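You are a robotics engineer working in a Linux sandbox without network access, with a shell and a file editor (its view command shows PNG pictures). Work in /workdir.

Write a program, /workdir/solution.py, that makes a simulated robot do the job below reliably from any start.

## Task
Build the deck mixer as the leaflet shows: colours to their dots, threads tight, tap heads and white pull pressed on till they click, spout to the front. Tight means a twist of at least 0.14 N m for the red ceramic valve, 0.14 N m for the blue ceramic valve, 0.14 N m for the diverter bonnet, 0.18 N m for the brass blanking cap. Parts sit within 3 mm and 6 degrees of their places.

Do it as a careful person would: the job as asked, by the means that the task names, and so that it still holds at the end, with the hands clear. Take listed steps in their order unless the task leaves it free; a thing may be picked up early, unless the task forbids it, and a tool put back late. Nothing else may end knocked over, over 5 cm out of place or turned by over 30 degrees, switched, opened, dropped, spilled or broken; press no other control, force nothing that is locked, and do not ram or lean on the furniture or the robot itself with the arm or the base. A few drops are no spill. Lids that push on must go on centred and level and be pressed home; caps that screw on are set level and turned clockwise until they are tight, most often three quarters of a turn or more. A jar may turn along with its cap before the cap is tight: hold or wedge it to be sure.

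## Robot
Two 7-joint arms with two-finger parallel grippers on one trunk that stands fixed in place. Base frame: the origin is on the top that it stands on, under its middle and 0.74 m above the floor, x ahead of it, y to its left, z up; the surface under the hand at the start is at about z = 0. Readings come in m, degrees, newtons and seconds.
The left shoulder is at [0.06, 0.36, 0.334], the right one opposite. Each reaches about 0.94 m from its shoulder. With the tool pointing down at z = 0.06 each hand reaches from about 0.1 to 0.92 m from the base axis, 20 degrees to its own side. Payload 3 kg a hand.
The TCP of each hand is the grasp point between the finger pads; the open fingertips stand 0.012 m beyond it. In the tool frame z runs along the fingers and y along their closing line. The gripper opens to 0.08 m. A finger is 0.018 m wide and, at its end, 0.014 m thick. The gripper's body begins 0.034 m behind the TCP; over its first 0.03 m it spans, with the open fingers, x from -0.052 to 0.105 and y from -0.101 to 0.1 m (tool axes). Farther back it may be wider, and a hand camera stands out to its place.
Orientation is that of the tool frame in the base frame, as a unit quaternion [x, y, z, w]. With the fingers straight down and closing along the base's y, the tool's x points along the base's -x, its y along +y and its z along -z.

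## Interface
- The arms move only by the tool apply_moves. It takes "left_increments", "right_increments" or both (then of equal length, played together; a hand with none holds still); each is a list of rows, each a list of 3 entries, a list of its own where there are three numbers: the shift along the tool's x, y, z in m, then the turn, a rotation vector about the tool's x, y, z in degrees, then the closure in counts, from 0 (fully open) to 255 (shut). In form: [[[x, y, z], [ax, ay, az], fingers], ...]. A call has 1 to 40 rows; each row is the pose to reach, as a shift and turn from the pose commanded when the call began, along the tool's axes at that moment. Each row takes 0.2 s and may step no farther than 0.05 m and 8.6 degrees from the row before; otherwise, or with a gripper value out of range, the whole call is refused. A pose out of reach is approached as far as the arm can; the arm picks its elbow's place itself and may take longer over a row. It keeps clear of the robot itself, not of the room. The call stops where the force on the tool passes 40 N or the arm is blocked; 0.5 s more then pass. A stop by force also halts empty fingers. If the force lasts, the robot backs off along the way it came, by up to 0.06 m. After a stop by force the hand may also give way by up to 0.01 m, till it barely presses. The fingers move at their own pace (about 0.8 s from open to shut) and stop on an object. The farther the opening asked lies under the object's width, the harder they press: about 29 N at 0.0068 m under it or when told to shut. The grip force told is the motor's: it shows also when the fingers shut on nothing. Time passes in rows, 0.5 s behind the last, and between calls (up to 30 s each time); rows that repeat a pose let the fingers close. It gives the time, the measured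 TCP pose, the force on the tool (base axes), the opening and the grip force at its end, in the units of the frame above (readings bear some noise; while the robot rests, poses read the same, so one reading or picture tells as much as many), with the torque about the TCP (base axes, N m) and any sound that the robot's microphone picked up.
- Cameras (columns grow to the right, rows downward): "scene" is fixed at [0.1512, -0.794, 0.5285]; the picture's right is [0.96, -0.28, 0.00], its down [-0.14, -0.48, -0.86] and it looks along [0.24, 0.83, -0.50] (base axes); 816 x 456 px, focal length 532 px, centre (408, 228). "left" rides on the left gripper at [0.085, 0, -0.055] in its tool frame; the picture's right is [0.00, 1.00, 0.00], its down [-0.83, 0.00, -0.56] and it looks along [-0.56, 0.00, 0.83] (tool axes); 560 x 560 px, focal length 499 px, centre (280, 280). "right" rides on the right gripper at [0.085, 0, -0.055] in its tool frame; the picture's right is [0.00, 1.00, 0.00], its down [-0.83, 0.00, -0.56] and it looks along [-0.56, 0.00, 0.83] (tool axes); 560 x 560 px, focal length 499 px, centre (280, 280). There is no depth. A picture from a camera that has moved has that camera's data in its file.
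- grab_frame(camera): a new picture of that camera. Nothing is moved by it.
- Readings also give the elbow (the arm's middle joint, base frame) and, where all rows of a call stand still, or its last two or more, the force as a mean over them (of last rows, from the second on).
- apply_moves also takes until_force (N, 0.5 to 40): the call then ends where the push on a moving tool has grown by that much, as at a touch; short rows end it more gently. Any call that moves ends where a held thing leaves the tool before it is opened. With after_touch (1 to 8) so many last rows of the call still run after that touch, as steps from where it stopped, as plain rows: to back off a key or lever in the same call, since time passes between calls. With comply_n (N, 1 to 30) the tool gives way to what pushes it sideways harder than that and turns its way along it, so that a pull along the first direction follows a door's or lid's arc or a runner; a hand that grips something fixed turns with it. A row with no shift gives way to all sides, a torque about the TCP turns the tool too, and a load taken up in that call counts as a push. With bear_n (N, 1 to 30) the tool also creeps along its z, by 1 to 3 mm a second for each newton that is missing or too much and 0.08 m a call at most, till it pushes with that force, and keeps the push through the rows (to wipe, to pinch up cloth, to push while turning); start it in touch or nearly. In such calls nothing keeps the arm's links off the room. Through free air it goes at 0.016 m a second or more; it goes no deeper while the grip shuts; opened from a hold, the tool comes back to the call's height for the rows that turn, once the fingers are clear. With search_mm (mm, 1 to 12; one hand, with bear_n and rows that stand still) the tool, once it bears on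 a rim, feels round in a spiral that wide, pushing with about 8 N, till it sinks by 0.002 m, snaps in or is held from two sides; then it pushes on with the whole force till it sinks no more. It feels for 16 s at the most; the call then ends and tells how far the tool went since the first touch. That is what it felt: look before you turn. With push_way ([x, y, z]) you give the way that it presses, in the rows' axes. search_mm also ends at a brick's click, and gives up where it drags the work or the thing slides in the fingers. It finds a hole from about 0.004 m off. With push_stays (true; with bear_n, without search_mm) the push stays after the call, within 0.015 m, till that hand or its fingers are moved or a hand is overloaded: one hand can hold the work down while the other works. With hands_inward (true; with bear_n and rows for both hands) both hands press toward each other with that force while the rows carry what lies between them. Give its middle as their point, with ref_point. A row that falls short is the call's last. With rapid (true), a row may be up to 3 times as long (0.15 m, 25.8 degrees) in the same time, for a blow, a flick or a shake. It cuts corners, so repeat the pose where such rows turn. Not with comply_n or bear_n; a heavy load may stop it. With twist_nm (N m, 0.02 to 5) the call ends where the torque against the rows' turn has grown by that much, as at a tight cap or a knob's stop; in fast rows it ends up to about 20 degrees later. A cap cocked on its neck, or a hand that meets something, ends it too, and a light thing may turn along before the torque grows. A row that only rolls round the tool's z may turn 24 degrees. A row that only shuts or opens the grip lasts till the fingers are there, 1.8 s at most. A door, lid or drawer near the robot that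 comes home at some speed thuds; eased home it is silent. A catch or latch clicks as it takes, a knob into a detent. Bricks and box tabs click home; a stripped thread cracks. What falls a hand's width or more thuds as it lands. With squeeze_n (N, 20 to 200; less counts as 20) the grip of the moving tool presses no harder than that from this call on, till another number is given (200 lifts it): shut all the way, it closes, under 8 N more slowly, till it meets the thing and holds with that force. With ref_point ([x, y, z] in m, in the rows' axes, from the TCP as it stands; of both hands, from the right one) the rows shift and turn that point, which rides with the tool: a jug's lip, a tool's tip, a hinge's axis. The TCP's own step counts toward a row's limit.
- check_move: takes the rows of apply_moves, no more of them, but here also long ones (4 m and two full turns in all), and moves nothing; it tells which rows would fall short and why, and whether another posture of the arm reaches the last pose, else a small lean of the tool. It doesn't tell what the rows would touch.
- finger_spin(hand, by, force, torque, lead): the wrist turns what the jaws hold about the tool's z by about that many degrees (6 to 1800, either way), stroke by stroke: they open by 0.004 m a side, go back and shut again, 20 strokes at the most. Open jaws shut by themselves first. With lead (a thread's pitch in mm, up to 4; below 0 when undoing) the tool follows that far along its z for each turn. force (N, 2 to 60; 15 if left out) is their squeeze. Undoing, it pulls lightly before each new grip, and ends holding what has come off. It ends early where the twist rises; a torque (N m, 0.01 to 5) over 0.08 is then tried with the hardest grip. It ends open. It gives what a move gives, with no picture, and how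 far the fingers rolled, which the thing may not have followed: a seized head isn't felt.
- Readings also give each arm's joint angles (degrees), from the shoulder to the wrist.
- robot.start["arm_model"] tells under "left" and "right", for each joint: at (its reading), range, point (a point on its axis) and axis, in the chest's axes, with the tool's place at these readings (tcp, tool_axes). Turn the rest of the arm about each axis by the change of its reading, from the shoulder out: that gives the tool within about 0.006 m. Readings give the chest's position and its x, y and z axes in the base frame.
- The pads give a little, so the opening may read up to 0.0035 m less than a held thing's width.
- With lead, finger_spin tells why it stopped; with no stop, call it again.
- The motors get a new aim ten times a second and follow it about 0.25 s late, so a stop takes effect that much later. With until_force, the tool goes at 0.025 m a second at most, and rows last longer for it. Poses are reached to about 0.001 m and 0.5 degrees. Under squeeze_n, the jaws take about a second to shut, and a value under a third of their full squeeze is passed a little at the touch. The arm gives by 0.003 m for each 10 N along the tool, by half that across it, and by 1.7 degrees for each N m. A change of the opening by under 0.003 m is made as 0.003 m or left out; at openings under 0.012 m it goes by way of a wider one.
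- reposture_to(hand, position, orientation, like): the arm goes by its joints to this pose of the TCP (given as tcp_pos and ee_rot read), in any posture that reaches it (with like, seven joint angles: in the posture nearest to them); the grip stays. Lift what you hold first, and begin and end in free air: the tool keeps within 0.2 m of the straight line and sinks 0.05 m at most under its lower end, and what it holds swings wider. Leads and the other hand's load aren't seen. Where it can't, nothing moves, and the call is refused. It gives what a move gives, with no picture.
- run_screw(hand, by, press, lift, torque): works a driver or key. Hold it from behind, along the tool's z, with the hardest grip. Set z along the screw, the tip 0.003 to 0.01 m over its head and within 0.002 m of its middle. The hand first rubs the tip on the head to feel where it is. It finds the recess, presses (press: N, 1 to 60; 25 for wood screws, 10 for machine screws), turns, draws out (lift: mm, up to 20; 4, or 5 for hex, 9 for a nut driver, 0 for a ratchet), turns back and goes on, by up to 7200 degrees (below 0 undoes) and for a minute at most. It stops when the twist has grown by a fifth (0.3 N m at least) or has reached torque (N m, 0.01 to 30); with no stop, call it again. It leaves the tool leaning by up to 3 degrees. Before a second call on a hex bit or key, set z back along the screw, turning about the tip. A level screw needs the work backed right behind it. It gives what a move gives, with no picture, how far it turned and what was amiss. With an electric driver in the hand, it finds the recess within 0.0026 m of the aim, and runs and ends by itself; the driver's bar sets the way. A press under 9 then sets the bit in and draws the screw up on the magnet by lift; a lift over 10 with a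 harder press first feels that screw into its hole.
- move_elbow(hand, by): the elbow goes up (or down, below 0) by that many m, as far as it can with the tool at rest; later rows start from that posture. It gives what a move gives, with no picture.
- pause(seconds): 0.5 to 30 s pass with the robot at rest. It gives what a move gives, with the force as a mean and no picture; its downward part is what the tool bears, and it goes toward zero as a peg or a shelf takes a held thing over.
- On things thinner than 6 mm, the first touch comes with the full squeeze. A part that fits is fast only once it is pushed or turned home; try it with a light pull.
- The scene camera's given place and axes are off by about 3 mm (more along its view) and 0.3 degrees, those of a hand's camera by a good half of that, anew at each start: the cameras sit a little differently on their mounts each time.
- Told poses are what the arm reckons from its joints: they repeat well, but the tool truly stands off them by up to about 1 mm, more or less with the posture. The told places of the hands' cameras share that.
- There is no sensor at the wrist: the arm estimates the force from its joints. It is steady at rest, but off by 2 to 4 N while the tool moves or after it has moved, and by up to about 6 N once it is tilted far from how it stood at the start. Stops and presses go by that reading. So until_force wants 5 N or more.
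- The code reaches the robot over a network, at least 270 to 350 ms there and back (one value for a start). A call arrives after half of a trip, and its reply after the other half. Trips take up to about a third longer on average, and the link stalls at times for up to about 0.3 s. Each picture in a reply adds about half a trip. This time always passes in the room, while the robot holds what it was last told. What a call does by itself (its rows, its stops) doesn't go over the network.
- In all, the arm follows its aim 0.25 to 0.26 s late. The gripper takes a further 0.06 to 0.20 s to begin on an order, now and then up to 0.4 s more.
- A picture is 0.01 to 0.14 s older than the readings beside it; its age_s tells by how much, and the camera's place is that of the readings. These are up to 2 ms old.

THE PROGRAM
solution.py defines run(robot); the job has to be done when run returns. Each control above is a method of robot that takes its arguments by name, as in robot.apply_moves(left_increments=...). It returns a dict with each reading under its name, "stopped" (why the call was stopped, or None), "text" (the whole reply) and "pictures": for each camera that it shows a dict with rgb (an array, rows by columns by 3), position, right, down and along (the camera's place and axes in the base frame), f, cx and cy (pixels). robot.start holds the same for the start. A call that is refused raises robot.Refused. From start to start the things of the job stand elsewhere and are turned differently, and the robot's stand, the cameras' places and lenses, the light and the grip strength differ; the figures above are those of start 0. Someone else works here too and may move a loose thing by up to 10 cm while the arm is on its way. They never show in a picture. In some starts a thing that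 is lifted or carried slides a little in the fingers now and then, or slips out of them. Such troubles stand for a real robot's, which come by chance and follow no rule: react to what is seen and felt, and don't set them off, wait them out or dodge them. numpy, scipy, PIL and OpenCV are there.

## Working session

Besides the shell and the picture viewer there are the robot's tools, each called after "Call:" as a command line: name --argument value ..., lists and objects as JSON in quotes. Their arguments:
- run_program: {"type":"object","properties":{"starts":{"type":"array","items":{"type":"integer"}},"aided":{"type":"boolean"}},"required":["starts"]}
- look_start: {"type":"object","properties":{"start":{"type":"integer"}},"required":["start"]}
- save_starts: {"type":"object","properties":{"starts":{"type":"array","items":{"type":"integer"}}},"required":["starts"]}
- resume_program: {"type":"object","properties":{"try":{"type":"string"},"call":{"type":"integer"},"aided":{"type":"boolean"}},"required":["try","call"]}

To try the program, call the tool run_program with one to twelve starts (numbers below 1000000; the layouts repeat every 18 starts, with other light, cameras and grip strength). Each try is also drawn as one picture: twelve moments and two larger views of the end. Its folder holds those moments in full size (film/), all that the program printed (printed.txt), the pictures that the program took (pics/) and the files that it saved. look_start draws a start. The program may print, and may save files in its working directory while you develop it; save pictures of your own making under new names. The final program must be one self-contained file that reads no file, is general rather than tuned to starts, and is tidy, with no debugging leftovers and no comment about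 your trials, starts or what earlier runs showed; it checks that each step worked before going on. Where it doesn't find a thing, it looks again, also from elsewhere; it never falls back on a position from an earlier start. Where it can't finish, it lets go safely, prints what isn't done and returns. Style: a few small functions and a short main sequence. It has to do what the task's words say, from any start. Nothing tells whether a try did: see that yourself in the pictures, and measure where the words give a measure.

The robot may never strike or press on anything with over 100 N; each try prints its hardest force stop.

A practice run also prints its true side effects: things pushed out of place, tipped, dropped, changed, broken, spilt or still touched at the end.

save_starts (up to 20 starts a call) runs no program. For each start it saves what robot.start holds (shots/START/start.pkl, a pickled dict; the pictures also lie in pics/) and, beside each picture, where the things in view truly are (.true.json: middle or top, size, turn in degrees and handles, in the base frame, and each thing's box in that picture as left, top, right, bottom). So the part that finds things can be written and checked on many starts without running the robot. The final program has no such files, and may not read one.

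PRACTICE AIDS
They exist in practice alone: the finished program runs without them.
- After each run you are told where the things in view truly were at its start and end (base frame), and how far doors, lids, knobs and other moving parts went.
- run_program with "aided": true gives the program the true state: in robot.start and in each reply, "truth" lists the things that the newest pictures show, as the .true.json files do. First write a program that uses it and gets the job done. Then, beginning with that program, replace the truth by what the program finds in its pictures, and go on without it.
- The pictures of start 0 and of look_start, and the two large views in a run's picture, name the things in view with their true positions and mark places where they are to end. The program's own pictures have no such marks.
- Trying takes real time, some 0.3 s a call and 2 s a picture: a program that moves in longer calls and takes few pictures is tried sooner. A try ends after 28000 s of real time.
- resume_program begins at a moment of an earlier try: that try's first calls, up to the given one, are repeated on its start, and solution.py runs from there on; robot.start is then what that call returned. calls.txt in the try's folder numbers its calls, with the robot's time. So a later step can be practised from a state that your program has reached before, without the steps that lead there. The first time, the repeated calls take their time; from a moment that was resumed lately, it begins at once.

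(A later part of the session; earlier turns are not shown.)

```bash
cd /workdir; cat src/f_plan.py
```

```text
# ------------------------------------------------------------------ choosing grasps

HOVER = 0.06  # the hand looks from this far back along its fingers before it closes in
REGRASP = 300  # what it costs to have to put a part down and take it anew
# A pose for an arm to work in: it closes in from `back` with this opening and load, and then may roll by `sweep`.
Option = namedtuple('Option', 'cost arm p R opening back load sweep', defaults=(HOVER, (), 0))
# The arm travels to `posture`; from there it goes straight through the poses of `way`, the last being the hover.
Plan = namedtuple('Plan', 'cost option posture way')


def near(bench, p):
    return bench.points[np.linalg.norm(bench.points - p, axis=1) < 0.35]


def way_in(bench, option, posture):
    """A roomy posture from which a straight line leads to the hover pose, and that line; or None."""
    arm, R = option.arm, option.R
    hover = option.p - R[:, 2] * option.back
    shoulder = min((a.chain.point[0] for a in (arm, arm.other)), key=lambda s: np.linalg.norm(s - hover))
    away, boxes = heading(hover - shoulder), hand_boxes(option.opening, option.load)
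    for swerve, rise in ((0, 0.6), (-40, 0.6), (40, 0.6), (0, 1.5), (-75, 0.6), (75, 0.6)):
        q, direction = posture[None], turn(UP, away + swerve) @ unit(np.array([1, 0, rise]))
        for p in hover + np.arange(0, 0.25, 0.015)[:, None] * direction:
            q, good = arm.chain.solve(p, R, q)
            gap = arm.link_clearance(q, PARKED)[0]
            if not good[0] or gap < 0 or hand_clearance(p, R, boxes, near(bench, p))[0] < 0.004:
                break
            if gap >= ROOMY:
                return q[0], [(p, R), (hover, R)]


def wary(option):
    """The option, made dearer for each time that its arm has failed there; the more so, the more alike the hand was turned."""
    unlike = [3 - np.trace(R.T @ option.R) for p, R in option.arm.failures if np.linalg.norm(p - option.p) < 0.03]
    return option._replace(cost=option.cost + sum(60 + 400 / (1 + 15 * k) for k in unlike))


def cheapest(bench, options):
    """A plan for the best option that keeps clear of everything, or None."""
    best, gaps = Plan(np.inf, None, None, None), {}
    for option in sorted(map(wary, options), key=first):
        cost, arm, p, R, opening, back, load, sweep = option
        if cost + 10 > best.cost:
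            break
        poses = [(p, R @ turn(UP, roll)) for roll in np.arange(sweep, 0, -10)]
        poses += [(p - R[:, 2] * back * k, R) for k in (0, 0.1, 0.25, 0.5, 1)]
        key = (p.tobytes(), R.tobytes(), back, sweep)
        if key not in gaps:
            gaps[key] = hand_clearance(*zip(*poses), hand_boxes(opening, load), near(bench, p)).min()
        cost += np.interp(gaps[key], [0.002, 0.006, 0.012], [150, 30, 0])
        if gaps[key] > 0.002 and cost + 10 < best.cost:
            for strain, posture in arm.postures(poses[:-4:5] + poses[-1:])[:2]:
                entry = way_in(bench, option, posture) if cost + strain < best.cost else None
                if entry:
                    best = Plan(cost + strain, option, *entry)
    return best if best.option else None


def headroom(bench, p, R, opening):
    """How far the fingers, and the rest of the hand, are above the ground."""
    corners = hand_floor(p, R, hand_boxes(opening))[0]
    height = corners[:, 2] - MAT_TOP * (bench.mat_depth(corners) > -0.012)
    return np.array([height[len(HAND_BOXES):].min(), height[:len(HAND_BOXES)].min()])


def stands_flat(bench, part):
    return part.tilt < 5 and abs(bench.mat_depth(part.foot)) > part.kind.base + 0.001


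def standing_grasps(bench, part, fine):
    """Grasps as (cost, p, R, opening); those without cost hold the part ready to be fitted."""
    kind, opening, inverted = part.kind, 2 * part.kind.radius + (0.012 if fine else 0.014), part.tilt > 90
    foot, axis = (part.foot + part.axis * kind.height, -part.axis) if inverted else (part.foot, part.axis)
    pitches = range(-45, 40, 5) if fine else (0, -12, 12, -22, 22, -32, 32, -42)
    for yaw, pitch in lattice(range(-180, 180, 5 if fine else 15), pitches):
        R, p = tool(yaw, pitch), foot + axis * (kind.grip - FINGERTIP) + UP * FINGERTIP
        tipping = 1000 * abs(R[:, 1] @ axis)  # jaws that close across a lean can flip the part
        if pitch == 0 and stands_flat(bench, part):
            yield 0, p, R, opening
        elif not inverted:
            yield REGRASP + angle(R[:, 2], -axis) + tipping, p, R, opening
        elif abs(pitch) > 20:  # so that it can be laid on its side
            yield 3 * REGRASP - 3 * abs(pitch) + tipping, p, R, opening


def lying_grasps(part, fine):
    """Grasps across a lying part, leaning so far toward its top that it can be stood up; or others, just to move it."""
    kind, skews = part.kind, range(-36, 37, 6) if fine else range(-24, 25, 12)
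    for quarter, skew, pitch in lattice((0, 90, 180, 270), skews, range(-48, 37, 6)):
        R = tool(heading(part.axis) + quarter + skew, pitch)
        slack, moving = 0.014 + 0.02 * np.sin(np.radians(abs(skew))), 2 * REGRASP + 3 * abs(skew) + abs(pitch)
        askew = angle(R[:, 2], -part.axis) - (40 if quarter == 0 else 48)  # what no lean of the hand makes up for
        if quarter % 180 == 0 and askew < 16 and skew == 0:
            yield REGRASP + 6 * max(askew, 0), part.foot + part.axis * kind.side_grip, R, 2 * kind.radius + slack
        elif pitch % 12 == 0 and quarter % 180 == 0:
            for share, extra in ((1, 0), (0.35, 80), (0, 160))[:1 + 2 * fine]:
                yield moving + extra, part.foot + part.axis * kind.side_grip * share, R, 2 * kind.radius + slack
        elif pitch % 12 == 0:
            yield moving + 60, part.middle, R, kind.height + slack + 0.004


def spout_grasps(spout):
    """Grasps of the spout's riser: from above, or if it has fallen, from its side with the fingers toward its foot."""
    if not spout.lies:
        return [(0, spout.foot + spout.axes @ [-0.005, 0, SPOUT.grip], spout.axes @ tool(yaw), 0.04) for yaw in (180, 0)]
    return [(REGRASP - 4 * pitch, spout.foot + spout.axis * along, tool(heading(-spout.axis), pitch), 0.04)
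            for along in (0.068, 0.055) for pitch in range(0, 31, 6)]


def grasp_options(bench, part, fitting_costs, fine=False, limit=np.inf):
    """The arms' options for taking the part; an arm that cannot fit it will have to put it down for the other."""
    if part.kind is SPOUT:
        grasps = spout_grasps(part)
    else:
        grasps = lying_grasps(part, fine) if part.lies else standing_grasps(bench, part, fine)
    for cost, p, R, opening in (grasp for grasp in grasps if grasp[0] < limit):
        fingers, rest = headroom(bench, p, R, opening)
        rise = max(0, 0.0015 - fingers)
        if rest + rise > 0.004:
            for arm, fitting in fitting_costs.items():
                for back, extra in ((HOVER, 0), (0.036, 40)) if fitting < limit else ():
                    yield Option((cost or fitting) + extra + 3000 * rise * (not part.lies), arm, p + UP * rise, R, opening, back)
```

```bash
cd /workdir; cat src/a_geom.py src/c_arm.py
```

```text
from collections import namedtuple
from functools import cached_property
from operator import itemgetter

import cv2
import numpy as np
from scipy.sparse.csgraph import dijkstra
from scipy.spatial import cKDTree
from scipy.spatial.transform import Rotation

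MM = 0.001
UP = np.array([0.0, 0.0, 1.0])
first = itemgetter(0)


class Trouble(Exception):
    """A step did not work out; the caller may look again and retry."""


class Refusal(Trouble):
    """The robot would not make a move."""


# ------------------------------------------------------------------ geometry

def unit(v):
    return v / (np.linalg.norm(v, axis=-1, keepdims=True) + 1e-12)


def turn(axis, degrees):
    return Rotation.from_rotvec(unit(np.array(axis, float)) * degrees, degrees=True).as_matrix()


def swing(a, b):
    """The least rotation that takes direction a to direction b."""
    return turn(np.cross(a, b), angle(a, b))


def angle(a, b):
    return np.degrees(np.arccos(np.clip(unit(a) @ unit(b), -1, 1)))


def heading(v):
    return np.degrees(np.arctan2(v[1], v[0]))


def tool(yaw, pitch=0.0):
    """Tool axes with the fingers down; the camera looks toward yaw, and pitch swings the fingers that way."""
    return turn(UP, yaw) @ turn([0, 1, 0], -pitch) @ np.diag([-1.0, 1.0, -1.0])


def frame(axis):
    """A rotation whose z is the given axis."""
    x = unit(np.cross([0.0, 1.0, 0.0] if abs(axis[1]) < 0.9 else [1.0, 0.0, 0.0], axis))
    return np.c_[x, np.cross(axis, x), axis]


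def lattice(*ranges):
    return np.stack(np.meshgrid(*ranges, indexing='ij'), -1).reshape(-1, len(ranges))


def ring(radius, height, count):
    a = np.linspace(0, 2 * np.pi, count, endpoint=False)
    return np.c_[radius * np.cos(a), radius * np.sin(a), np.full(count, height)]


# ------------------------------------------------------------------ the arms

CAMERA_PLACE = np.array([0.085, 0.0, -0.055])
CAMERA_ALONG = np.array([-0.562, 0.0, 0.827])
FINGERTIP = 0.0115
# Boxes in the tool frame: centre and half size in mm, and their turn about the tool's y.
HAND_BOXES = [((0, 0, -52), (22, 103, 18), 0), ((0, 0, -90), (31, 105, 22), 0), ((0, 0, -135), (45, 98, 23), 0),
              ((-38, 0, -63), (16, 22, 19), 0), ((92, 0, -66), (14, 16, 14), -34), ((55, 0, -82), (30, 8, 8), -20)]
EASY_POSTURE = np.array([15.0, 10.0, 0.0, 130.0, 0.0, 45.0, 0.0])
OVERHEAD = np.array([0.0, -25.0, 0.0, 140.0, 0.0, 65.0])
PARKED = np.array([0.0, -30.0, 0.0, 65.0, 0.0, 60.0, 0.0])
UNFLIPPED = [-360, -360, -360, -360, -132, -6, -360], [360, 360, 360, 360, 132, 360, 360]  # the wrist never folds over
MAST = np.linspace([[0.029, 0, 0]], [[-0.11, 0, 0.55]], 24, axis=1)  # the post between the arms
ROOMY = 0.034  # with less clearance than this the links are moved along straight, checked lines only
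JOINT_WEIGHT = np.array([1.0, 1.0, 0.8, 0.8, 0.5, 0.5, 0.3])


def hand_boxes(opening, load=()):
    side = opening / 2 / MM
    fingers = [((0, s * (side + y), z), half, 0) for s in (-1, 1)
               for y, z, half in ((7, 2.3, (9, 7, 9.2)), (14, -11, (10, 6, 4.5)), (18, -25, (10.5, 9, 9.5)))]
    boxes = HAND_BOXES + fingers + list(load)
    return [(np.array(c) * MM, np.array(h) * MM, turn([0, 1, 0], a)) for c, h, a in boxes]


def hand_clearance(p, R, boxes, points):
    """Least distance, up to 0.03 m, between the points and the hand at each of the poses p, R."""
    p, R = np.reshape(p, (-1, 3)), np.reshape(R, (-1, 3, 3))
    gap = np.full(len(p), 0.03)
    for i in range(len(p)):
        local = (points - p[i]) @ R[i]
        local = local[(np.abs(local[:, :2]).max(1) < 0.16) & (np.abs(local[:, 2]) < 0.19)]
        for centre, half, axes in boxes if len(local) else ():
            out = np.abs((local - centre) @ axes) - half
            out = out[(out[:, 0] < 0.03) & (out[:, 1] < 0.03) & (out[:, 2] < 0.03)]
            if len(out):
                gap[i] = min(gap[i], (np.linalg.norm(np.maximum(out, 0), axis=1) + np.minimum(out.max(1), 0)).min())
    return gap


def hand_floor(p, R, boxes):
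    """The lowest corner of every box of the hand, as (poses, boxes, 3)."""
    p, R = np.reshape(p, (-1, 1, 3)), np.reshape(R, (-1, 3, 3))
    corners = []
    for centre, half, axes in boxes:
        A = R @ axes
        corners.append(R @ centre - np.einsum('nij,nj->ni', A, half * np.where(A[:, 2] < 0, -1, 1)))
    return p + np.stack(corners, 1)


class Chain:
    """Kinematics of one arm, and spheres that cover it."""

    def __init__(self, model, chest):
        self.at = np.array(model['at'])
        self.low, self.high = np.clip(np.array(model['range']).T, *UNFLIPPED)
        self.point, self.axis = np.array(model['point']) + chest, unit(np.array(model['axis']))
        self.tcp, self.axes = np.array(model['tcp']) + chest, np.array(model['tool_axes']).T
        self.cross = np.array([np.cross(np.eye(3), a) for a in self.axis])
        shoulder, upper, elbow, wrist = self.point[[0, 2, 3, 4]]
        fore = self.axis[4] * np.sign(self.axis[4] @ (wrist - elbow))
        side = self.axis[5] * self.axis[0, 2]
        balls = [(0, shoulder + k * self.axis[1], 0.064) for k in (-0.065, 0, 0.065)]
        balls += [(0, shoulder - k * UP, r) for k, r in ((0.08, 0.066), (0.15, 0.064), (0.22, 0.083), (0.3, 0.093))]
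        balls += [(1, shoulder + k * (upper - shoulder), 0.062) for k in (0.3, 0.55, 0.8)]
        balls += [(2, elbow + k * self.axis[3], 0.062) for k in (-0.05, 0.05)]
        balls += [(3, wrist - k * fore, 0.061) for k in (0.31, 0.23)]
        balls += [(4, wrist - k * fore + s * side, r) for k, s, r in
                  ((0.17, 0.05, 0.052), (0.11, 0.08, 0.038), (0.06, 0.085, 0.042), (0, 0.07, 0.06), (0, 0, 0.058))]
        balls += [(6, self.tcp - k * self.axes[:, 2], 0.05) for k in (0.235, 0.18)]
        self.links = len(balls)
        balls += [(6, self.tcp + self.axes @ (0, y, z), 0.042) for y in (-0.07, 0, 0.07) for z in (-0.065, -0.12)]
        balls += [(6, self.tcp + self.axes @ c, r) for c, r in
                  (((0.092, 0, -0.066), 0.025), ((-0.04, 0, -0.062), 0.028), ((0, 0.03, -0.01), 0.03),
                   ((0, -0.03, -0.01), 0.03))]
        self.link, self.centre, self.radius = (np.array(column) for column in zip(*balls))

    def frames(self, q):
        q = np.radians(np.atleast_2d(q) - self.at)[:, :, None, None]
        R, t, Rs, ts = np.eye(3)[None], 0.0, [], []
        for i, K in enumerate(self.cross):
            Q = np.eye(3) + np.sin(q[:, i]) * K + (1 - np.cos(q[:, i])) * (K @ K)
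            t = t + (R @ (self.point[i] - Q @ self.point[i])[..., None])[..., 0]
            R = R @ Q
            Rs.append(R)
            ts.append(t)
        return np.stack(Rs, 1), np.stack(ts, 1)

    def pose(self, q):
        R, t = self.frames(q)
        return R[:, 6] @ self.tcp + t[:, 6], R[:, 6] @ self.axes

    def spheres(self, q):
        R, t = self.frames(q)
        return np.einsum('nkij,kj->nki', R[:, self.link], self.centre) + t[:, self.link]

    def solve(self, p, goal, q, rounds=30, margin=5):
        """Joint angles for a pose from each of the seeds q, and which of them reach it."""
        q = np.array(np.atleast_2d(q), float)
        for _ in range(rounds):
            R, t = self.frames(q)
            tcp = R[:, 6] @ self.tcp + t[:, 6]
            twist = Rotation.from_matrix(goal @ np.swapaxes(R[:, 6] @ self.axes, 1, 2)).as_rotvec()
            error = np.c_[p - tcp, 0.3 * twist]
            if np.abs(error).max() < 1e-4:
                break
            axes = np.einsum('nkij,kj->nki', R, self.axis)
            J = np.concatenate([np.cross(axes, tcp[:, None] - np.einsum('nkij,kj->nki', R, self.point) - t),
                                0.3 * axes], 2)
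            for _ in range(2):
                step = np.degrees(J @ np.linalg.solve(np.swapaxes(J, 1, 2) @ J + 2e-4 * np.eye(6), error[..., None]))
                step = step[..., 0]
                J = J * ~(((q <= self.low + margin) & (step < 0)) | ((q >= self.high - margin) & (step > 0)))[..., None]
            step *= np.minimum(1, 30 / (np.abs(step).max(1, keepdims=True) + 1e-9))
            q = np.clip(q + step, self.low + margin, self.high - margin)
        return q, np.linalg.norm(error, axis=1) < 0.001

    def strain(self, q):
        """How awkward the postures are: near the joints' ends, or far from an easy posture."""
        room = np.minimum(q - self.low, self.high - q)
        return (np.maximum(0, 22 - room) ** 2).sum(-1) / 6 + np.abs(q - EASY_POSTURE) @ [0, 0.1, 0.3, 0, 0.3, 0, 0.05]


class Arm:
    """One arm: its readings, planned travel by the joints, and straight moves of the tool."""

    def __init__(self, robot, hand, readings, bench):
        self.robot, self.hand, self.readings, self.bench = robot, hand, readings, bench
        self.chain = Chain(readings['arm_model'][hand], np.array(readings['chest position']))
        self.random = np.random.default_rng(0)
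        self.grip, self.way_out, self.seeds, self.heard = 0, [], [], ''
        self.failures = []  # poses that it has failed to get to
        self.held = None  # the part in the fingers, in the tool's frame
        self.camera_shift, self.mat_tone = np.zeros(3), None

    def read(self, name):
        return np.array(self.readings[self.hand + '_' + name], float)

    @property
    def p(self):
        return self.read('tcp_pos')

    @property
    def R(self):
        return Rotation.from_quat(self.read('ee_rot')).as_matrix()

    @property
    def q(self):
        return self.read('joint angles')

    @property
    def opening(self):
        return float(self.read('width'))

    @property
    def other(self):
        return next(arm for arm in self.bench.arms if arm is not self)

    @property
    def load(self):
        """The box round the held part, in the tool's frame."""
        if not self.held:
            return ()
        points = self.held.points / MM
        return [((points.max(0) + points.min(0)) / 2, np.ptp(points, axis=0) / 2 * 0.9, 0)]

    def call(self, control, **arguments):
        try:
            reply = getattr(self.robot, control)(**arguments)
        except self.robot.Refused as refusal:
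            raise Refusal(f'{control} was refused: {refusal}')
        self.readings.update(reply)
        self.heard += ''.join(line for line in reply['text'].splitlines() if line.startswith('heard'))
        if 'left the tool' in (reply.get('stopped') or ''):
            self.held = None
            raise Trouble('it slipped out of the fingers')
        return reply

    def rows(self, rows, **options):
        """Plays rows of (shift, turn) in the tool's axes. Tells whether they ended at a touch or twist that was asked for."""
        for start in range(0, len(rows), 40):
            done = rows[start - 1] if start else (np.zeros(3), np.zeros(3))
            back = Rotation.from_rotvec(done[1], degrees=True).inv()
            part = [[back.apply(np.array(shift) - done[0]).tolist(),
                     (back * Rotation.from_rotvec(spin, degrees=True)).as_rotvec(degrees=True).tolist(), self.grip]
                    for shift, spin in rows[start:start + 40]]
            stop = self.call('apply_moves', **{self.hand + '_increments': part}, **options)['stopped']
            if stop and ('asked' in stop or 'bear_n' in options or 'until_force' in options and 'force' in stop):
                return True
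            if stop:
                raise Trouble(stop)
        return False

    def line(self, p, R=None, speed=0.15, spin=35.0):
        shift = self.R.T @ (p - self.p)
        twist = np.zeros(3) if R is None else Rotation.from_matrix(self.R.T @ R).as_rotvec(degrees=True)
        n = int(np.ceil(max(np.linalg.norm(shift) / speed, np.linalg.norm(twist) / spin, 0.2) * 5 - 1e-6))
        return [(shift * k / n, twist * k / n) for k in range(1, n + 1)]

    def move(self, p, R=None, speed=0.15, spin=35.0, settle=0, **options):
        rows = self.line(p, R, speed, spin)
        return self.rows(rows + rows[-1:] * settle, **options)

    def roll(self, degrees, rate, **options):
        return self.rows([(np.zeros(3), UP * a) for a in np.linspace(0, degrees, int(abs(degrees) / rate) + 2)[1:]], **options)

    def stay(self, count, **options):
        return self.rows([(np.zeros(3), np.zeros(3))] * count, **options)

    def set_opening(self, opening):
        self.grip = int(round(255 * np.clip(1 - opening / 0.08, 0, 1)))

    def shut(self, squeeze):
        self.grip = 255
        self.stay(3, squeeze_n=squeeze)

    def reaches(self, poses):
        rows = [[shift.tolist(), twist.tolist(), self.grip] for shift, twist in (self.line(*pose)[-1] for pose in poses)]
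        return 'fall short' not in self.robot.check_move(**{self.hand + '_increments': rows})['text']

    def link_clearance(self, q, other):
        """Least gap of the links to the room and the table, and of the whole arm to itself and the other arm."""
        chain, n = self.chain, self.chain.links
        balls = chain.spheres(q)
        moving, near, far = (chain.link >= 2) & (np.arange(len(chain.link)) < n), chain.link <= 1, chain.link >= 4
        gaps = [self.bench.tree.query(balls[:, moving], distance_upper_bound=0.15)[0] - chain.radius[moving],
                balls[:, moving, 2] - chain.radius[moving] - 0.01,
                (self.bench.limits - np.abs(balls[..., :2])).min(2) - chain.radius + 0.01]
        for ours, centres, radii in ((far, balls[:, near], chain.radius[near]),
                                     (slice(n, None), balls[:, chain.link == 3], chain.radius[chain.link == 3]),
                                     (chain.link >= 1, self.other.chain.spheres(other), chain.radius),
                                     (chain.link >= 2, MAST, 0.008)):
            apart = np.linalg.norm(balls[:, ours, None] - centres[:, None], axis=-1)
            gaps.append((apart - chain.radius[ours, None] - radii - 0.006).reshape(len(balls), -1))
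        return np.concatenate(gaps, 1).min(1)

    def can_shift(self, shift):
        """Whether the tool can go straight by this shift, clear of everything."""
        q, boxes = self.q, hand_boxes(self.opening, self.load)
        for p in self.p + np.linspace(0.25, 1, 4)[:, None] * shift:
            q, good = self.chain.solve(p, self.R, q)
            gaps = [self.link_clearance(q, self.other.q), hand_clearance(p, self.R, boxes, self.bench.points),
                    hand_floor(p, self.R, boxes)[0, :, 2] - MAT_TOP]
            if not good[0] or np.concatenate(gaps).min() < 0.005:
                return False
        return True

    def postures(self, poses, count=24):
        """Clear postures that run through the poses in turn, as (cost, angles at the last pose), best first."""
        chain = self.chain
        q = EASY_POSTURE + self.random.uniform(-1, 1, (count, 7)) * [90, 60, 110, 35, 150, 50, 130]
        q[:2 + len(self.seeds)] = [self.q, EASY_POSTURE] + self.seeds
        cost, least = np.zeros(count), np.full(count, 1.0)
        for i, (p, R) in enumerate(poses):
            last, (q, good) = q, chain.solve(p, R, q)
            least = np.minimum(least, self.link_clearance(q, PARKED))
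            if i == 0 and good.any():
                self.seeds = [q[good][least[good].argmax()]] + self.seeds[:5]
            good &= (least > 0) & ((i == 0) | (np.abs(q - last)[:, :6].max(1) < 40))
            q, cost, least = q[good], (cost + chain.strain(q) / len(poses))[good], least[good]
            if not good.any():
                return []
        cost += np.abs(q - self.q) @ JOINT_WEIGHT / 16 + np.interp(least, [0, 0.016, ROOMY, 0.054], [500, 150, 25, 0])
        return sorted(zip(cost, q), key=first)

    def path_to(self, goal, barred):
        """A short chain of postures to the goal, joined by clear straight joint moves that avoid the barred ones; or None."""
        chain, boxes, other = self.chain, hand_boxes(self.opening, self.load), self.other.q

        def clearance(q):
            p, R = chain.pose(q)
            lowest = hand_floor(p, R, boxes)[..., 2].min(1)
            tall = self.bench.points[self.bench.points[:, 2] > lowest.min() - 0.03]
            return np.min([self.link_clearance(q, other) - 0.005, lowest - 0.006, hand_clearance(p, R, boxes, tall)], 0)

        def clear(a, b):
            q = np.linspace(a, b, int(np.abs(b - a).max() / 2.5) + 2)
            away = np.abs(q[:, None] - ends).max(2)
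            if any(((np.abs(q - bad).max(1) < 8) & (away.min(1) > 8)).any() for bad in barred):
                return False
            return (clearance(q) >= np.minimum((allowed + away * 0.0004).min(1), 0.02)).all()

        def route_through(nodes):
            nodes = np.r_[ends, nodes[clearance(nodes) > 0.0199]]
            cost, known = np.linalg.norm((nodes[:, None] - nodes) * JOINT_WEIGHT, axis=2) + 15, set()
            for _ in range(500):
                before, route = dijkstra(cost, indices=1, return_predecessors=True)[1], [0]
                while route[-1] > 1 or len(route) == 1:
                    route.append(before[route[-1]])
                if route[-1] != 1:
                    break
                for i, j in zip(route, route[1:]):
                    if (i, j) not in known and not clear(nodes[i], nodes[j]):
                        cost[i, j] = cost[j, i] = 0
                        break
                    known.add((i, j))
                else:
                    return nodes[route]

        ends = np.array([self.q, goal])
        allowed = np.minimum(clearance(ends), 0.02) - 0.002
        p, R = chain.pose(ends)
        lifted = np.concatenate([chain.solve(p + UP * rise, R, ends)[0] for rise in (0.04, 0.08, 0.14, 0.2)])
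        turned = np.c_[np.tile(OVERHEAD, (6, 1)), np.repeat(ends[:, 6], 3)]
        turned[:, 0] = np.tile([ends[0, 0], ends[:, 0].mean(), ends[1, 0]], 2)
        spread = self.random.normal(size=(200, 7)) * self.random.uniform(0.2, 1.3, (200, 1)) * [25, 20, 25, 18, 25, 22, 25]
        between = ends[0] + self.random.uniform(0, 1, (200, 1)) * (ends[1] - ends[0]) + spread - [0, 10, 0, 5, 0, 0, 0]
        for nodes in (np.r_[lifted, turned], np.r_[lifted, turned, np.clip(between, chain.low + 6, chain.high - 6)]):
            path = route_through(nodes)
            if path is not None:
                return path

    def travel(self, goal):
        """Goes by the joints to the goal posture, in hops short enough to keep to the planned way. False if there is none."""
        barred = []
        while self.way_out:
            self.move(*self.way_out.pop(0), speed=0.1)
        for _ in range(8):
            if np.abs(goal - self.q).max() < 3:
                return True
            path = self.path_to(goal, barred)
            if path is None:
                continue
            longest = 55 / (1 + len(barred) / 4)
            for q in [q for a, b in zip(path, path[1:])
                      for q in np.linspace(a, b, int(np.abs(b - a)[:6].max() / longest) + 2)[1:]]:
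                p, R = self.chain.pose(q)
                try:
                    reply = self.call('reposture_to', hand=self.hand, position=p[0].tolist(), like=q.tolist(),
                                      orientation=Rotation.from_matrix(R[0]).as_quat().tolist())
                except Refusal:
                    barred += [q, (q + self.q) / 2]
                    break
                if reply['stopped']:
                    raise Trouble(reply['stopped'])
            else:
                return True
        return False

    def go(self, goal):
        """Parks the other arm and travels."""
        return self.other.travel(PARKED) and self.travel(goal)
```

```bash
cd /workdir; cat src/b_parts.py
```

```text
# ------------------------------------------------------------------ the parts

GRAIN = 0.00015
MATERIALS = ['brass', 'chrome', 'mirror', 'red', 'blue', 'green', 'black', 'white', 'paper']


def painted(points, material, normals=UP):
    """A skin: for each point its place, the surface's normal and the number of its material."""
    return np.c_[points, normals + 0 * points, np.full(len(points), MATERIALS.index(material.strip('~')))]


def shown_as(skin, eye, up):
    """The skin's materials as seen from the eye; chrome that sends the gaze downward mirrors the ground."""
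    gaze, normals, materials = skin[:, :3] - eye, skin[:, 3:6], skin[:, 6].astype(int)
    downward = (gaze - 2 * (gaze * normals).sum(1, keepdims=True) * normals) @ up < 0
    return np.where(downward & (materials == MATERIALS.index('chrome')), MATERIALS.index('mirror'), materials)


class Kind:
    """A sort of part, round about its z. Its outline runs in mm from the foot outward, up and inward again.

    Each corner is (radius, height, the material that leads up to it). A '~' marks a face whose edges are vague.
    """

    def __init__(self, name, outline, grip=0, side_grip=0, count=1):
        self.name, self.count = name, count
        self.grip, self.side_grip = grip * MM, side_grip * MM  # TCP heights for taking it standing, and lying
        self.corners = np.array([corner[:2] for corner in outline], float) * MM
        self.faces = [(a, b, corner[2]) for a, b, corner in zip(self.corners, self.corners[1:], outline[1:])]
        self.radius, self.height = self.corners.max(0)
        self.base = self.corners[self.corners[:, 1] == 0, 0].max()
        self.width = 2 * max(a[0] for a, b, _ in self.faces if b[1] > max(a[1], min(self.grip, self.height) - 0.008))
        self.section = np.zeros((600, 200), np.uint8)  # the solid, by height and radius, in steps of GRAIN
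        cv2.fillPoly(self.section, [np.int32(np.round(self.corners / GRAIN)) + [0, 1]], 1)
        self.section = cv2.erode(self.section, np.ones((5, 5)))
        self.points = np.concatenate([ring(r, z, int(r / 0.0007) + 1) for a, b, _ in self.faces
                                      for r, z in np.linspace(a, b, int(np.linalg.norm(b - a) / 0.005) + 2)])
        self.hull = np.concatenate([ring(r, z, 20) for r, z in self.corners if r > 0])
        self.skin = self.cover()

    def cover(self, count=2500):
        """Painted points, spread evenly over the surface."""
        areas = np.array([(a[0] + b[0]) * np.linalg.norm(b - a) for a, b, _ in self.faces])
        skin = []
        for (a, b, material), n in zip(self.faces, np.int32(count * areas / areas.sum() + 0.5)):
            share, bearing = (np.arange(n)[:, None] + 0.5) / n, 2.39996 * np.arange(n)
            out, (dr, dz) = np.c_[np.cos(bearing), np.sin(bearing), 0 * bearing], b - a
            points = out * np.sqrt(a[0] ** 2 + share * (b[0] ** 2 - a[0] ** 2)) + UP * (a[1] + share * dz)
            skin.append(painted(points, material, unit(out * dz - UP * dr)))
        return np.concatenate(skin)

    def edges(self, eye):
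        """Points on the rims and on the sides' outlines as seen from the eye, and the edges' directions there."""
        points, tangents = [], []
        for (a, b, material), following in zip(self.faces, self.faces[1:] + self.faces[:1]):
            if b[0] > 0 and '~' not in material + following[2]:
                points.append(ring(*b, int(b[0] / 0.00022)))
                tangents.append(unit(np.cross(UP, points[-1])))
            if a[0] == b[0] < np.hypot(*eye[:2]) and b[1] > a[1] and '~' not in material:
                for side in (-1, 1):
                    bearing = np.arctan2(eye[1], eye[0]) + side * np.arccos(a[0] / np.hypot(*eye[:2]))
                    step = 0.0014 / max(np.sin(np.radians(angle(eye, UP))), 0.1)
                    points.append(np.array([(a[0] * np.cos(bearing), a[0] * np.sin(bearing), z)
                                            for z in np.arange(a[1] + step / 2, b[1], step)]).reshape(-1, 3))
                    tangents.append(UP + 0 * points[-1])
        return np.concatenate(points), np.concatenate(tangents)

    def hides(self, points, eye):
        """Which of the points this solid hides from the eye."""
        toward, middle = unit(eye - points), UP * self.height / 2
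        size = np.hypot(self.radius, self.height / 2)
        reach = np.maximum(((middle - points) * toward).sum(1)[:, None] + np.linspace(-size, size, 48), 0.0008)
        way = points[:, None] + reach[..., None] * toward[:, None]
        return self.section[np.clip(way[..., 2] / GRAIN + 1.5, 0, 599).astype(int),
                            np.clip(np.hypot(way[..., 0], way[..., 1]) / GRAIN + 0.5, 0, 199).astype(int)].any(1)


def valve(colour):
    return Kind(f'{colour} ceramic valve', [
        (0, 0), (10, 0, 'brass'), (11, 1, 'brass'), (11, 6, 'brass'), (14.3, 6, 'brass~'), (14.3, 20, 'brass~'),
        (9, 20, 'brass'), (9, 30.9, colour), (8, 31.9, colour), (4, 31.9, colour), (4, 44, 'brass'), (3, 45, 'brass'),
        (0, 45, 'brass')], 35, 21)


def tap_head(colour):
    return Kind(f'{colour} tap head', [
        (0, 12), (4.3, 12, 'black'), (4.3, 0, 'black'), (18, 0, 'chrome'), (20.5, 2.5, 'chrome'), (20.5, 10, 'chrome~'),
        (21.2, 10, colour), (21.2, 16.4, colour), (20.5, 16.4, colour), (20.5, 23, 'chrome~'), (18, 25.9, 'chrome'),
        (14, 25.9, 'chrome'), (14, 26.9, colour), (0, 26.9, colour)], 22, 16)


SEAL = Kind('black seat seal', [
    (5, 0), (10, 0, 'black'), (11, 0.9, 'black'), (11, 9.1, 'black'), (10, 10, 'black'), (5, 10, 'black'), (5, 0, 'black')],
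    17, 8, count=2)
RED_VALVE, BLUE_VALVE, RED_HEAD, BLUE_HEAD = valve('red'), valve('blue'), tap_head('red'), tap_head('blue')
PISTON = Kind('diverter piston', [
    (0, 0), (7.2, 0, 'brass'), (8.2, 1, 'brass'), (8.2, 4, 'brass'), (8.2, 7.5, 'black'), (8.2, 11.2, 'brass'),
    (7.3, 12, 'brass'), (4.3, 12, 'brass'), (4.3, 34, 'brass'), (3.1, 35, 'brass'), (3.1, 42.3, 'brass'), (2.4, 43, 'brass'),
    (0, 43, 'brass')], 34, 28)
CHECK = Kind('green check valve', [
    (0, 0), (6.1, 0, 'green'), (7.3, 1.2, 'green'), (7.3, 10.6, 'green'), (7.3, 13.3, 'black'), (7.3, 22.8, 'green'),
    (6.1, 24, 'green'), (0, 24, 'green')], 28, 17)
BONNET = Kind('diverter bonnet', [
    (14, 0), (16, 0, 'chrome'), (17.5, 1.4, 'chrome'), (17.5, 14.6, 'chrome'), (15.9, 16.2, 'chrome'), (5.1, 16.2, 'chrome'),
    (5.1, 12, 'chrome'), (14, 12, 'chrome'), (14, 0, 'chrome')], 17, 12)
CAP = Kind('brass blanking cap', [
    (0, 18), (13.5, 18, 'brass'), (13.5, 0, 'brass'), (16.6, 0, 'brass'), (16.6, 19.6, 'brass'), (15.3, 20.9, 'brass'),
    (0, 20.9, 'brass')], 20, 14)
SHROUD = Kind('chrome shroud', [
    (20, 0), (23, 0, 'chrome'), (23, 33.4, 'chrome'), (19.5, 37, 'chrome'), (9.8, 37, 'chrome'), (9.8, 33, 'chrome'),
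    (20, 33, 'chrome'), (20, 0, 'chrome')], 33, 22, count=2)
PULL = Kind('white diverter pull', [
    (0, 8), (3.2, 8, 'white'), (3.2, 0, 'white'), (9.5, 0, 'white'), (11, 1.5, 'white'), (11, 14, 'white'), (7, 18, 'white'),
    (0, 18, 'white')], 15.5, 12)
HOLDER = Kind('spout holder', [(12, 0), (18, 0, 'black'), (18, 24, 'black'), (12, 24, 'black'), (12, 0, 'black')])


class Spout(Kind):
    """A round foot and collar, and a tube that arches toward the spout's -x."""

    TUBE = 0.0105
    LEAN = turn([0, 1, 0], -3.3)  # at rest it leans toward its outlet

    def __init__(self):
        super().__init__('swivel spout', [(0, 0), (11, 0, 'brass'), (11, 25, 'brass'), (16, 25, 'chrome'), (16, 30, 'chrome'),
                                          (10.5, 35, 'chrome'), (10.5, 72, 'chrome~'), (0, 72, 'chrome~')], 91)
        bend = np.linspace(0, np.pi / 2, 9)
        self.arch = MM * np.array([(0, 0, 72), (0, 0, 80)] + [(30 * np.cos(a) - 30, 0, 88.5 + 30 * np.sin(a)) for a in bend]
                                  + [(x, 0, 118.5) for x in range(-37, -74, -6)]
                                  + [(-77.5 - 20 * np.sin(a), 0, 98.5 + 20 * np.cos(a)) for a in bend[::2]]
                                  + [(-97.5, 0, z) for z in (92, 86, 80)])
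        hoops = [(a + k * (b - a), ring(1, 0, 24) @ frame(unit(b - a)).T)
                 for a, b in zip(self.arch, self.arch[1:]) for k in (0, 0.33, 0.67)]
        tube = np.concatenate([painted(centre + self.TUBE * out, 'chrome', out) for centre, out in hoops])
        self.points, self.hull = np.r_[self.points, tube[::5, :3]], np.r_[self.hull, tube[::7, :3]]
        self.skin = np.r_[self.skin[::2], tube]
        self.in_holder = np.r_[HOLDER.skin[::3], self.skin[self.skin[:, 2] > HOLDER.height]]

    def hides(self, points, eye):
        aside = np.cross(self.arch - points[:, None], unit(eye - points)[:, None])
        return super().hides(points, eye) | (np.linalg.norm(aside, axis=2) < self.TUBE + 0.002).any(1)


SPOUT = Spout()
KINDS = [SEAL, RED_VALVE, BLUE_VALVE, PISTON, CHECK, BONNET, CAP, SHROUD, RED_HEAD, BLUE_HEAD, PULL, SPOUT]


class Part:
    """One part, and where it is: its foot and its axes."""

    def __init__(self, kind, foot, axes):
        self.kind, self.foot, self.axes = kind, np.array(foot, float), axes

    @property
    def axis(self):
        return self.axes[:, 2]

    @property
    def tilt(self):
        return angle(self.axis, UP)

    @property
    def lies(self):
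        return 50 < self.tilt < 130

    @property
    def middle(self):
        return self.foot + self.axis * self.kind.height / 2

    @property
    def points(self):
        return self.foot + self.kind.points @ self.axes.T

    @property
    def skin(self):
        skin = self.kind.skin
        return np.c_[self.foot + skin[:, :3] @ self.axes.T, skin[:, 3:6] @ self.axes.T, skin[:, 6]]

    def edges(self, eye):
        points, tangents = self.kind.edges((eye - self.foot) @ self.axes)
        return self.foot + points @ self.axes.T, tangents @ self.axes.T

    def hides(self, points, eye):
        return self.kind.hides((points - self.foot) @ self.axes, (eye - self.foot) @ self.axes)

    def seen_from(self, p, R):
        return Part(self.kind, R.T @ (self.foot - p), R.T @ self.axes)

    def carried_by(self, p, R):
        return Part(self.kind, p + R @ self.foot, R @ self.axes)


def boss(site, bore, radius, top, material, chamfer=1.0):
    rise = top - DECK
    outline = [(radius, rise - 1.4 * chamfer), (radius - chamfer, rise), (bore + 1.1, rise), (bore, rise - 1.5), (bore, 0)]
    return Part(Kind('boss', [(bore, 0), (radius, 0, material + '~')] + [(*corner, material) for corner in outline]),
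                np.r_[site, DECK] * MM, np.eye(3))


def dot(site, colour):
    return Part(Kind('dot', [(0, 0), (7.8, 0, colour), (7.8, 0.4, colour), (0, 0.4, colour)]), np.r_[site, DECK] * MM, np.eye(3))


# The mixer body, in mm about its central boss, with x to the rear and y toward the red dot.
DECK = 36
HOT, COLD, MIDDLE, DIVERTER, OUTLET = (0, 100), (0, -100), (0, 0), (42, 36), (42, -36)
FEATURES = [boss(HOT, 12, 19, 52, 'brass'), boss(COLD, 12, 19, 52, 'brass'), boss(MIDDLE, 11.9, 17.9, 61, 'chrome', 0.1),
            boss(DIVERTER, 8.9, 14, 54, 'brass'), boss(OUTLET, 7.9, 13, 52.3, 'brass'),
            dot((-14, 60), 'red'), dot((-14, -60), 'blue')]
DECK_TOP = np.array([p for p in lattice(np.arange(-32, 68, 2), np.arange(-134, 135, 2), [DECK])
                     if p[0] < 33 or abs(p[1]) < 57]) * MM
DECK_MIDDLE = DECK_TOP.mean(0) * [1, 1, 0]
MAT_HALF, MAT_TOP = np.array([0.14, 0.35]), 0.006
TABLE = lattice(np.linspace(-0.42, 0.35, 40), np.linspace(-0.585, 0.585, 60), [0])  # about the mat's middle
SHEET = np.array([[0.134, 0, 0.265], [0, 0.21, 0]])  # the leaflet, from the middle of its lower edge: up it, and to its side
LEAFLET = lattice(np.linspace(0, 1, 80), np.linspace(-1, 1, 120)) @ SHEET
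BEYOND = lattice(np.arange(0.12, 0.4, 0.04), [-0.8, -0.75, -0.7, 0.7, 0.75, 0.8], np.arange(0.02, 0.27, 0.04))  # past the bench's ends


class Bench:
    """What is known of the things on the bench, and a cloud of points that the arms keep away from."""

    def __init__(self):
        self.loose, self.fitted = [], []  # fitted parts are kept in the body's frame
        self.body = self.mat = self.leaflet = None  # each a place and axes
        self.holder, self.arms, self.sweeps = None, [], 0
        self.update()

    def on_body(self, site, height=0.0):
        return self.body[0] + self.body[1] @ np.r_[site, height] * MM

    @property
    def assembly(self):
        """The body's features and the fitted parts, in the base frame."""
        return [part.carried_by(*self.body) for part in FEATURES + self.fitted]

    @property
    def limits(self):
        """How far ahead and to either side the arms may go; the bench ends a little behind the leaflet."""
        return np.array([self.leaflet[0][0] + 0.15 if self.leaflet else 0.68, 0.86])

    def mat_depth(self, points):
        """How far inside the mat's edge the points lie."""
        return (MAT_HALF - np.abs((points - self.mat[0]) @ self.mat[1])[..., :2]).min(-1)

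    def ground(self, points):
        return MAT_TOP * (self.mat_depth(points) > 0)

    def update(self, without=None):
        clouds = [lattice(np.arange(-0.13, 0.08, 0.02), [-0.04, 0, 0.04], np.arange(0, 0.11, 0.02))]  # the clamp
        clouds += [part.points for part in self.loose if part is not without]
        if self.leaflet:
            clouds.append(self.leaflet[0] + LEAFLET[::11] @ self.leaflet[1].T)
            clouds.append(self.mat[0] + BEYOND @ self.mat[1].T)
        else:
            clouds.append(lattice(np.arange(0.46, 0.7, 0.03), np.arange(-0.8, 0.8, 0.03), [0.1, 0.265]))
        if self.body:
            clouds.append(self.body[0] + np.r_[DECK_TOP[::5], DECK_TOP[::7] - UP * 0.016] @ self.body[1].T)
            clouds += [part.points for part in self.assembly]
        if self.holder is not None:
            clouds += [self.holder + ring(0.018, z, 24) for z in (0.01, 0.024)]
        self.points = np.concatenate(clouds)
        self.tree = cKDTree(self.points)
```

```bash
cd /workdir; cat src/d_view.py
```

```text
# ------------------------------------------------------------------ pictures

CAUTION = 0.012  # how dearly an edge fit pays for straying from what was expected
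TONE_AXES = np.float32([[1 / 3, 1, 0], [1 / 3, -1, 1], [1 / 3, 0, -1]])  # brightness, red over green, green over blue
# How each material looks beside the mat, as a mixture of (per cent, mean tone, spread of tone), in hundredths.
#LOOKS
SUREST = [1.5 if name == 'mirror' else 4 for name in MATERIALS]  # what mirrors the ground looks much like a shadow
ANYTHING = 0.25  # the likelihood of a tone that belongs to nothing known
BARE, MAT = len(MATERIALS), len(MATERIALS) + 1


def likelihood(tones, material):
    total = ANYTHING
    for share, *rest in np.float32(LOOKS[material]).reshape(-1, 7) / 100:
        mean, spread = np.reshape(rest, (2, 3))
        total = total + share / spread.prod() / 15.75 * np.exp(((tones - mean) ** 2) @ (-0.5 / spread ** 2))
    return total


class View:
    """A picture of a hand's camera. Its colours are kept as logarithms, so that light and cast merely shift them."""

    def __init__(self, picture, arm):
        self.arm, self.p, self.R, self.opening = arm, arm.p, arm.R, arm.opening
        self.held = [arm.held.carried_by(arm.p, arm.R)] if arm.held else []
        self.place = np.array(picture['position'])
        self.axes = unit(np.array([picture['right'], picture['down'], picture['along']]))
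        self.f, self.centre = picture['f'], np.array([picture['cx'], picture['cy']]) - 0.5
        self.rgb, self.size = picture['rgb'], np.array(picture['rgb'].shape[1::-1])

    @property
    def tone(self):
        return cv2.log(cv2.GaussianBlur(np.float32(self.rgb), (0, 0), 0.8) + 30)

    @property
    def eye(self):
        return self.place + self.R @ self.arm.camera_shift

    @cached_property
    def clear(self):
        """The pixels that the fingers leave free."""
        mask = np.pad(np.ones(self.size[::-1] - 2, np.uint8), 1)
        for centre, half, axes in hand_boxes(self.opening)[len(HAND_BOXES):]:
            corners = self.project(self.p + (centre + (half + 0.0015) * lattice(*[(-1, 1)] * 3)) @ self.R.T)
            cv2.fillConvexPoly(mask, cv2.convexHull(np.int32(corners)), 0)
        return mask

    @cached_property
    def evidence(self):
        """For each pixel, in thirtieths: the log odds of each material against the ground, of bare ground, of the mat."""
        tones = self.tone @ TONE_AXES - self.arm.mat_tone
        mat, wood, *others = (likelihood(tones, material) for material in ['mat', 'wood'] + MATERIALS)
        ground = np.log(mat + wood - ANYTHING)
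        layers = [np.clip(np.log(other) - ground, -3, surest) for other, surest in zip(others, SUREST)]
        layers += [np.minimum(0, ground - 1) * 1.7, np.tanh(np.log(mat / wood))]
        return np.dstack([np.int8(np.round(30 * layer) * self.clear) for layer in layers])

    def odds(self, points, materials):
        return self.evidence[(*self.cells(points), materials)] / np.float32(30)

    def covered(self, points):
        """The pixels within the points' outline."""
        mask, points = np.zeros_like(self.clear), points[(points - self.eye) @ self.axes[2] > 0.03]
        if len(points):
            cv2.fillConvexPoly(mask, cv2.convexHull(np.int32(self.project(points))), 1)
        return mask > 0

    def disregard(self, pixels, keep=('brass', 'red', 'green')):
        """Takes the evidence, but for that of some materials, out of pixels that show no bare ground behind the parts."""
        self.evidence[pixels] *= [name in keep for name in MATERIALS + ['bare', 'mat']]

    def project(self, points):
        local = (points - self.eye) @ self.axes.T
        return self.centre + self.f * local[..., :2] / np.maximum(local[..., 2:], 0.01)

    def cells(self, points):
        """Row and column of the points' pixels; outside the picture, those of its blank border."""
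        pixels = np.clip(self.project(points) + 0.5, 0, self.size - 1).astype(int)
        return pixels[..., 1], pixels[..., 0]

    def sees(self, points, things=()):
        """Which points are in the picture, and hidden neither by the things nor by the fingers and what they hold."""
        pixels = self.project(points)
        seen = ((pixels > 3) & (pixels < self.size - 4)).all(1)
        start, toward = (points - self.p) @ self.R, (self.eye - points) @ self.R
        for centre, half, axes in hand_boxes(self.opening)[len(HAND_BOXES):]:
            low, high = np.sort([(centre + side * (half + 0.0008) - start) / toward for side in (-1, 1)], 0)
            seen &= (low.max(1) > high.min(1)) | (high.min(1) < 0)
        for thing in [*things, *self.held]:
            seen[seen] = ~thing.hides(points[seen], self.eye)
        return seen


def sprite(view, skin, p, R):
    """What the view would show of a painted shape: its nearest point in each cell of a grid, and bare ground round it.

    Returns these points in the shape's frame, their materials, and the area in mm2 that each stands for.
    """
    origin, axes = view.axes @ (p - view.eye), view.axes @ R
    local = origin + skin[:, :3] @ axes.T
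    flat, depth = local[:, :2] / np.maximum(local[:, 2:], 0.01), local[:, 2].mean()
    low, high = flat.min(0), flat.max(0)
    cell = np.sqrt((high - low).prod() * 14 / len(skin))
    cells = np.int32((flat - low) / cell) + 2
    nearest, order = np.full(cells.max(0)[::-1] + 3, -1), np.argsort(-local[:, 2])
    nearest[cells[order, 1], cells[order, 0]] = order
    shown = nearest[nearest >= 0]
    solid = cv2.fillConvexPoly(np.zeros(nearest.shape, np.uint8), cv2.convexHull(cells[shown]), 1)
    rim = low + (np.argwhere(cv2.dilate(solid, np.ones((3, 3))) > solid)[:, ::-1] - 1.5) * cell
    points = np.r_[skin[shown, :3], (np.c_[rim, np.ones(len(rim))] * depth - origin) @ axes]
    return points, np.r_[shown_as(skin[shown], (view.eye - p) @ R, R[2]), np.full(len(rim), BARE)], (cell * depth / MM) ** 2


def match(views, skin, p, R):
    """How well the pictures show the shape at each of the poses p, R, which all lie near the first."""
    score = 0
    for view in views:
        points, materials, area = sprite(view, skin, p[0], R[0])
        score = score + view.odds(p[:, None] + points @ np.swapaxes(R, 1, 2), materials).sum(1) * area / len(views)
    return score


TRIALS = np.random.default_rng(0).normal(size=(120, 6)) * np.linspace(0, 1.3, 120)[:, None]
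TRIALS[::2, 3:5] = 0


def search(views, skin, pivot, p, R, spread, settle=lambda p, R: (p, R, 0)):
    """Feels for the best match, shifting the shape and turning it about its pivot by about spread (mm and degrees).

    settle lets the poses come to rest, and tells what share of its score each loses. Returns the score and the pose.
    """
    for scale in (1, 0.7, 0.5, 0.35, 0.25, 0.15):
        steps = np.r_[TRIALS, -TRIALS[1:]] * spread * scale
        Rs = Rotation.from_rotvec(steps[:, 3:], degrees=True).as_matrix() @ R
        ps, Rs, loss = settle(p + R @ pivot + steps[:, :3] * MM - Rs @ pivot, Rs)
        scores = match(views, skin, ps, Rs)
        best = np.argmax(scores - loss * abs(scores[0]))
        p, R = ps[best], Rs[best]
    return scores[best], p, R


def edge_profiles(view, points, tangents, pivot, axes, span):
    """How fast the edge points move across their edges with each motion, and the picture's edges along those ways."""
    pixels = view.project(points)
    along = unit(view.project(points + 1e-4 * tangents) - pixels)
    across = along[:, ::-1] * [1, -1]
    motions = [a * MM for a in axes.T] + [np.cross(a, points - pivot) * np.radians(1) for a in axes.T]
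    rates = np.array([((view.project(points + 0.01 * m) - pixels) * across).sum(1) * 100 for m in motions])
    strips = pixels[:, None] + np.arange(-span, span + 0.1, 0.5)[:, None] * across[:, None]
    tone = view.tone
    tones = sum(cv2.remap(tone, np.float32(strips + k * along[:, None]), None, cv2.INTER_LINEAR, borderMode=cv2.BORDER_REPLICATE)
                for k in (-1.5, 0, 1.5)) / 3
    contrast = np.linalg.norm(tones[:, 3:] - tones[:, :-3], axis=2)
    return rates.T, (contrast >= cv2.dilate(contrast, np.ones((1, 5)))) * contrast ** 2 / (contrast ** 2 + 0.05 ** 2)


def snap(sights, axes, spread):
    """Moves an edge model onto the pictures' edges. Each sight is a view with edge points and their directions.

    The model may shift along the axes and turn about them, by about spread (mm and degrees).
    Returns the motion as a shift and a rotation, and the share of the edges that were met.
    """
    sights = [sight for sight in sights if len(sight[1]) > 20]
    if not sights:
        return np.zeros(3), np.eye(3), 0.0
    pivot = np.concatenate([points for _, points, _ in sights]).mean(0)
    span = int(max((2.5 * max(spread[:3]) + 1) * MM * view.f / np.linalg.norm(pivot - view.eye) for view, _, _ in sights)) + 6
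    rates, peaks = (np.concatenate(v) for v in zip(*(edge_profiles(*sight, pivot, axes, span) for sight in sights)))
    rates = (rates * spread).T
    trials = np.random.default_rng(0).normal(size=(80, 6)) * np.linspace(0, 1.6, 80)[:, None]
    rows, pairs = np.tile(np.float32(np.arange(len(peaks))), (80, 1)), (rates[:, None] * rates).reshape(36, -1)
    for width in np.geomspace(max(span / 7, 1.2), 0.9, 5):
        gaps = (np.arange(peaks.shape[1])[:, None] - np.arange(peaks.shape[1])) / 2
        kernel = np.exp(-0.5 * (gaps / width) ** 2)
        table = np.float32(np.dstack([peaks @ kernel, peaks @ (kernel * gaps)]))
        for _ in range(4):
            columns = np.float32(2 * (trials @ rates + span) - 1.5)
            met, pull = cv2.remap(table, columns, rows, cv2.INTER_LINEAR).transpose(2, 0, 1) / len(peaks)
            stiffness = 2 * CAUTION * width ** 2 / (1 + trials ** 2)
            normal = (met @ pairs.T).reshape(-1, 6, 6) + stiffness[:, None] * np.eye(6)
            trials += 1.3 * np.linalg.solve(normal, (pull @ rates.T - stiffness * trials)[..., None])[..., 0]
    best = np.argmax(met.sum(1) - CAUTION * np.log1p(trials ** 2).sum(1))
    shift, spin = (trials[best] * spread).reshape(2, 3) @ axes.T
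    spin = Rotation.from_rotvec(spin, degrees=True).as_matrix()
    return pivot + shift * MM - spin @ pivot, spin, met[best].sum()


# The outline of a finger pad's face as the hand's camera sees it: the tool's x and z in mm.
PAD = np.array([(6.7, 11.2), (2.9, 11.9), (2.4, 9.7), (-2.8, 12.1), (-7.5, 10.3), (-8.5, 5.5), (-4.8, 0.8), (-8.4, 0.7),
                (-8.2, -5.8)])


def along_lines(corners, step):
    """Points along a chain of straight lines, short of its corners, and the lines' directions."""
    shares = [np.linspace(0.12, 0.88, int(np.linalg.norm(b - a) / step) + 1)[:, None] for a, b in zip(corners, corners[1:])]
    return (np.concatenate([a + k * (b - a) for a, b, k in zip(corners, corners[1:], shares)]),
            np.concatenate([unit(b - a) + 0 * k for a, b, k in zip(corners, corners[1:], shares)]))


def camera_error(view):
    """How far the camera sits from where it is thought to, in the tool's axes; the open fingers show it."""
    face = np.insert(PAD, 1, 0, axis=1)
    points, tangents = along_lines(np.r_[[face[0] + [0, 9, 0]], face, [face[-1] + [0, 8, 0]]] * MM, 0.0007)
    points, tangents = (np.r_[v, v * [1, -1, 1]] @ view.R.T for v in (points + [0, view.opening / 2, 0], tangents))
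    shift = np.zeros(3)
    for spread in (2.5, 1.5, 0.5):
        shift += snap([(view, view.p + points + shift, tangents)], view.R, [spread] * 3 + [0] * 3)[0]
    return -shift @ view.R


def sight(view, points, tangents, things=()):
    seen = view.sees(points, things)
    return view, points[seen], tangents[seen]


def fit_edges(views, parts, axes, spread, others=()):
    """The motion that takes the parts, as one, onto their edges in the pictures, and the share of edges that it meets."""
    p, R = np.zeros(3), np.eye(3)
    for scale in (1, 0.6):
        moved = [part.carried_by(p, R) for part in parts]
        sights = [sight(view, *map(np.concatenate, zip(*(part.edges(view.eye) for part in moved))), moved + list(others))
                  for view in views]
        shift, spin, met = snap(sights, axes, np.array(spread) * scale)
        p, R = shift + spin @ p, spin @ R
    return p, R, met


def mat_tone(views):
    """The tone of the green mat in one camera's pictures."""
    tones = np.concatenate([view.tone[::4, ::4].reshape(-1, 3) for view in views]) @ TONE_AXES
    return np.median(tones[(tones[:, 1] < -0.15) & (tones[:, 2] > 0)], 0)
```

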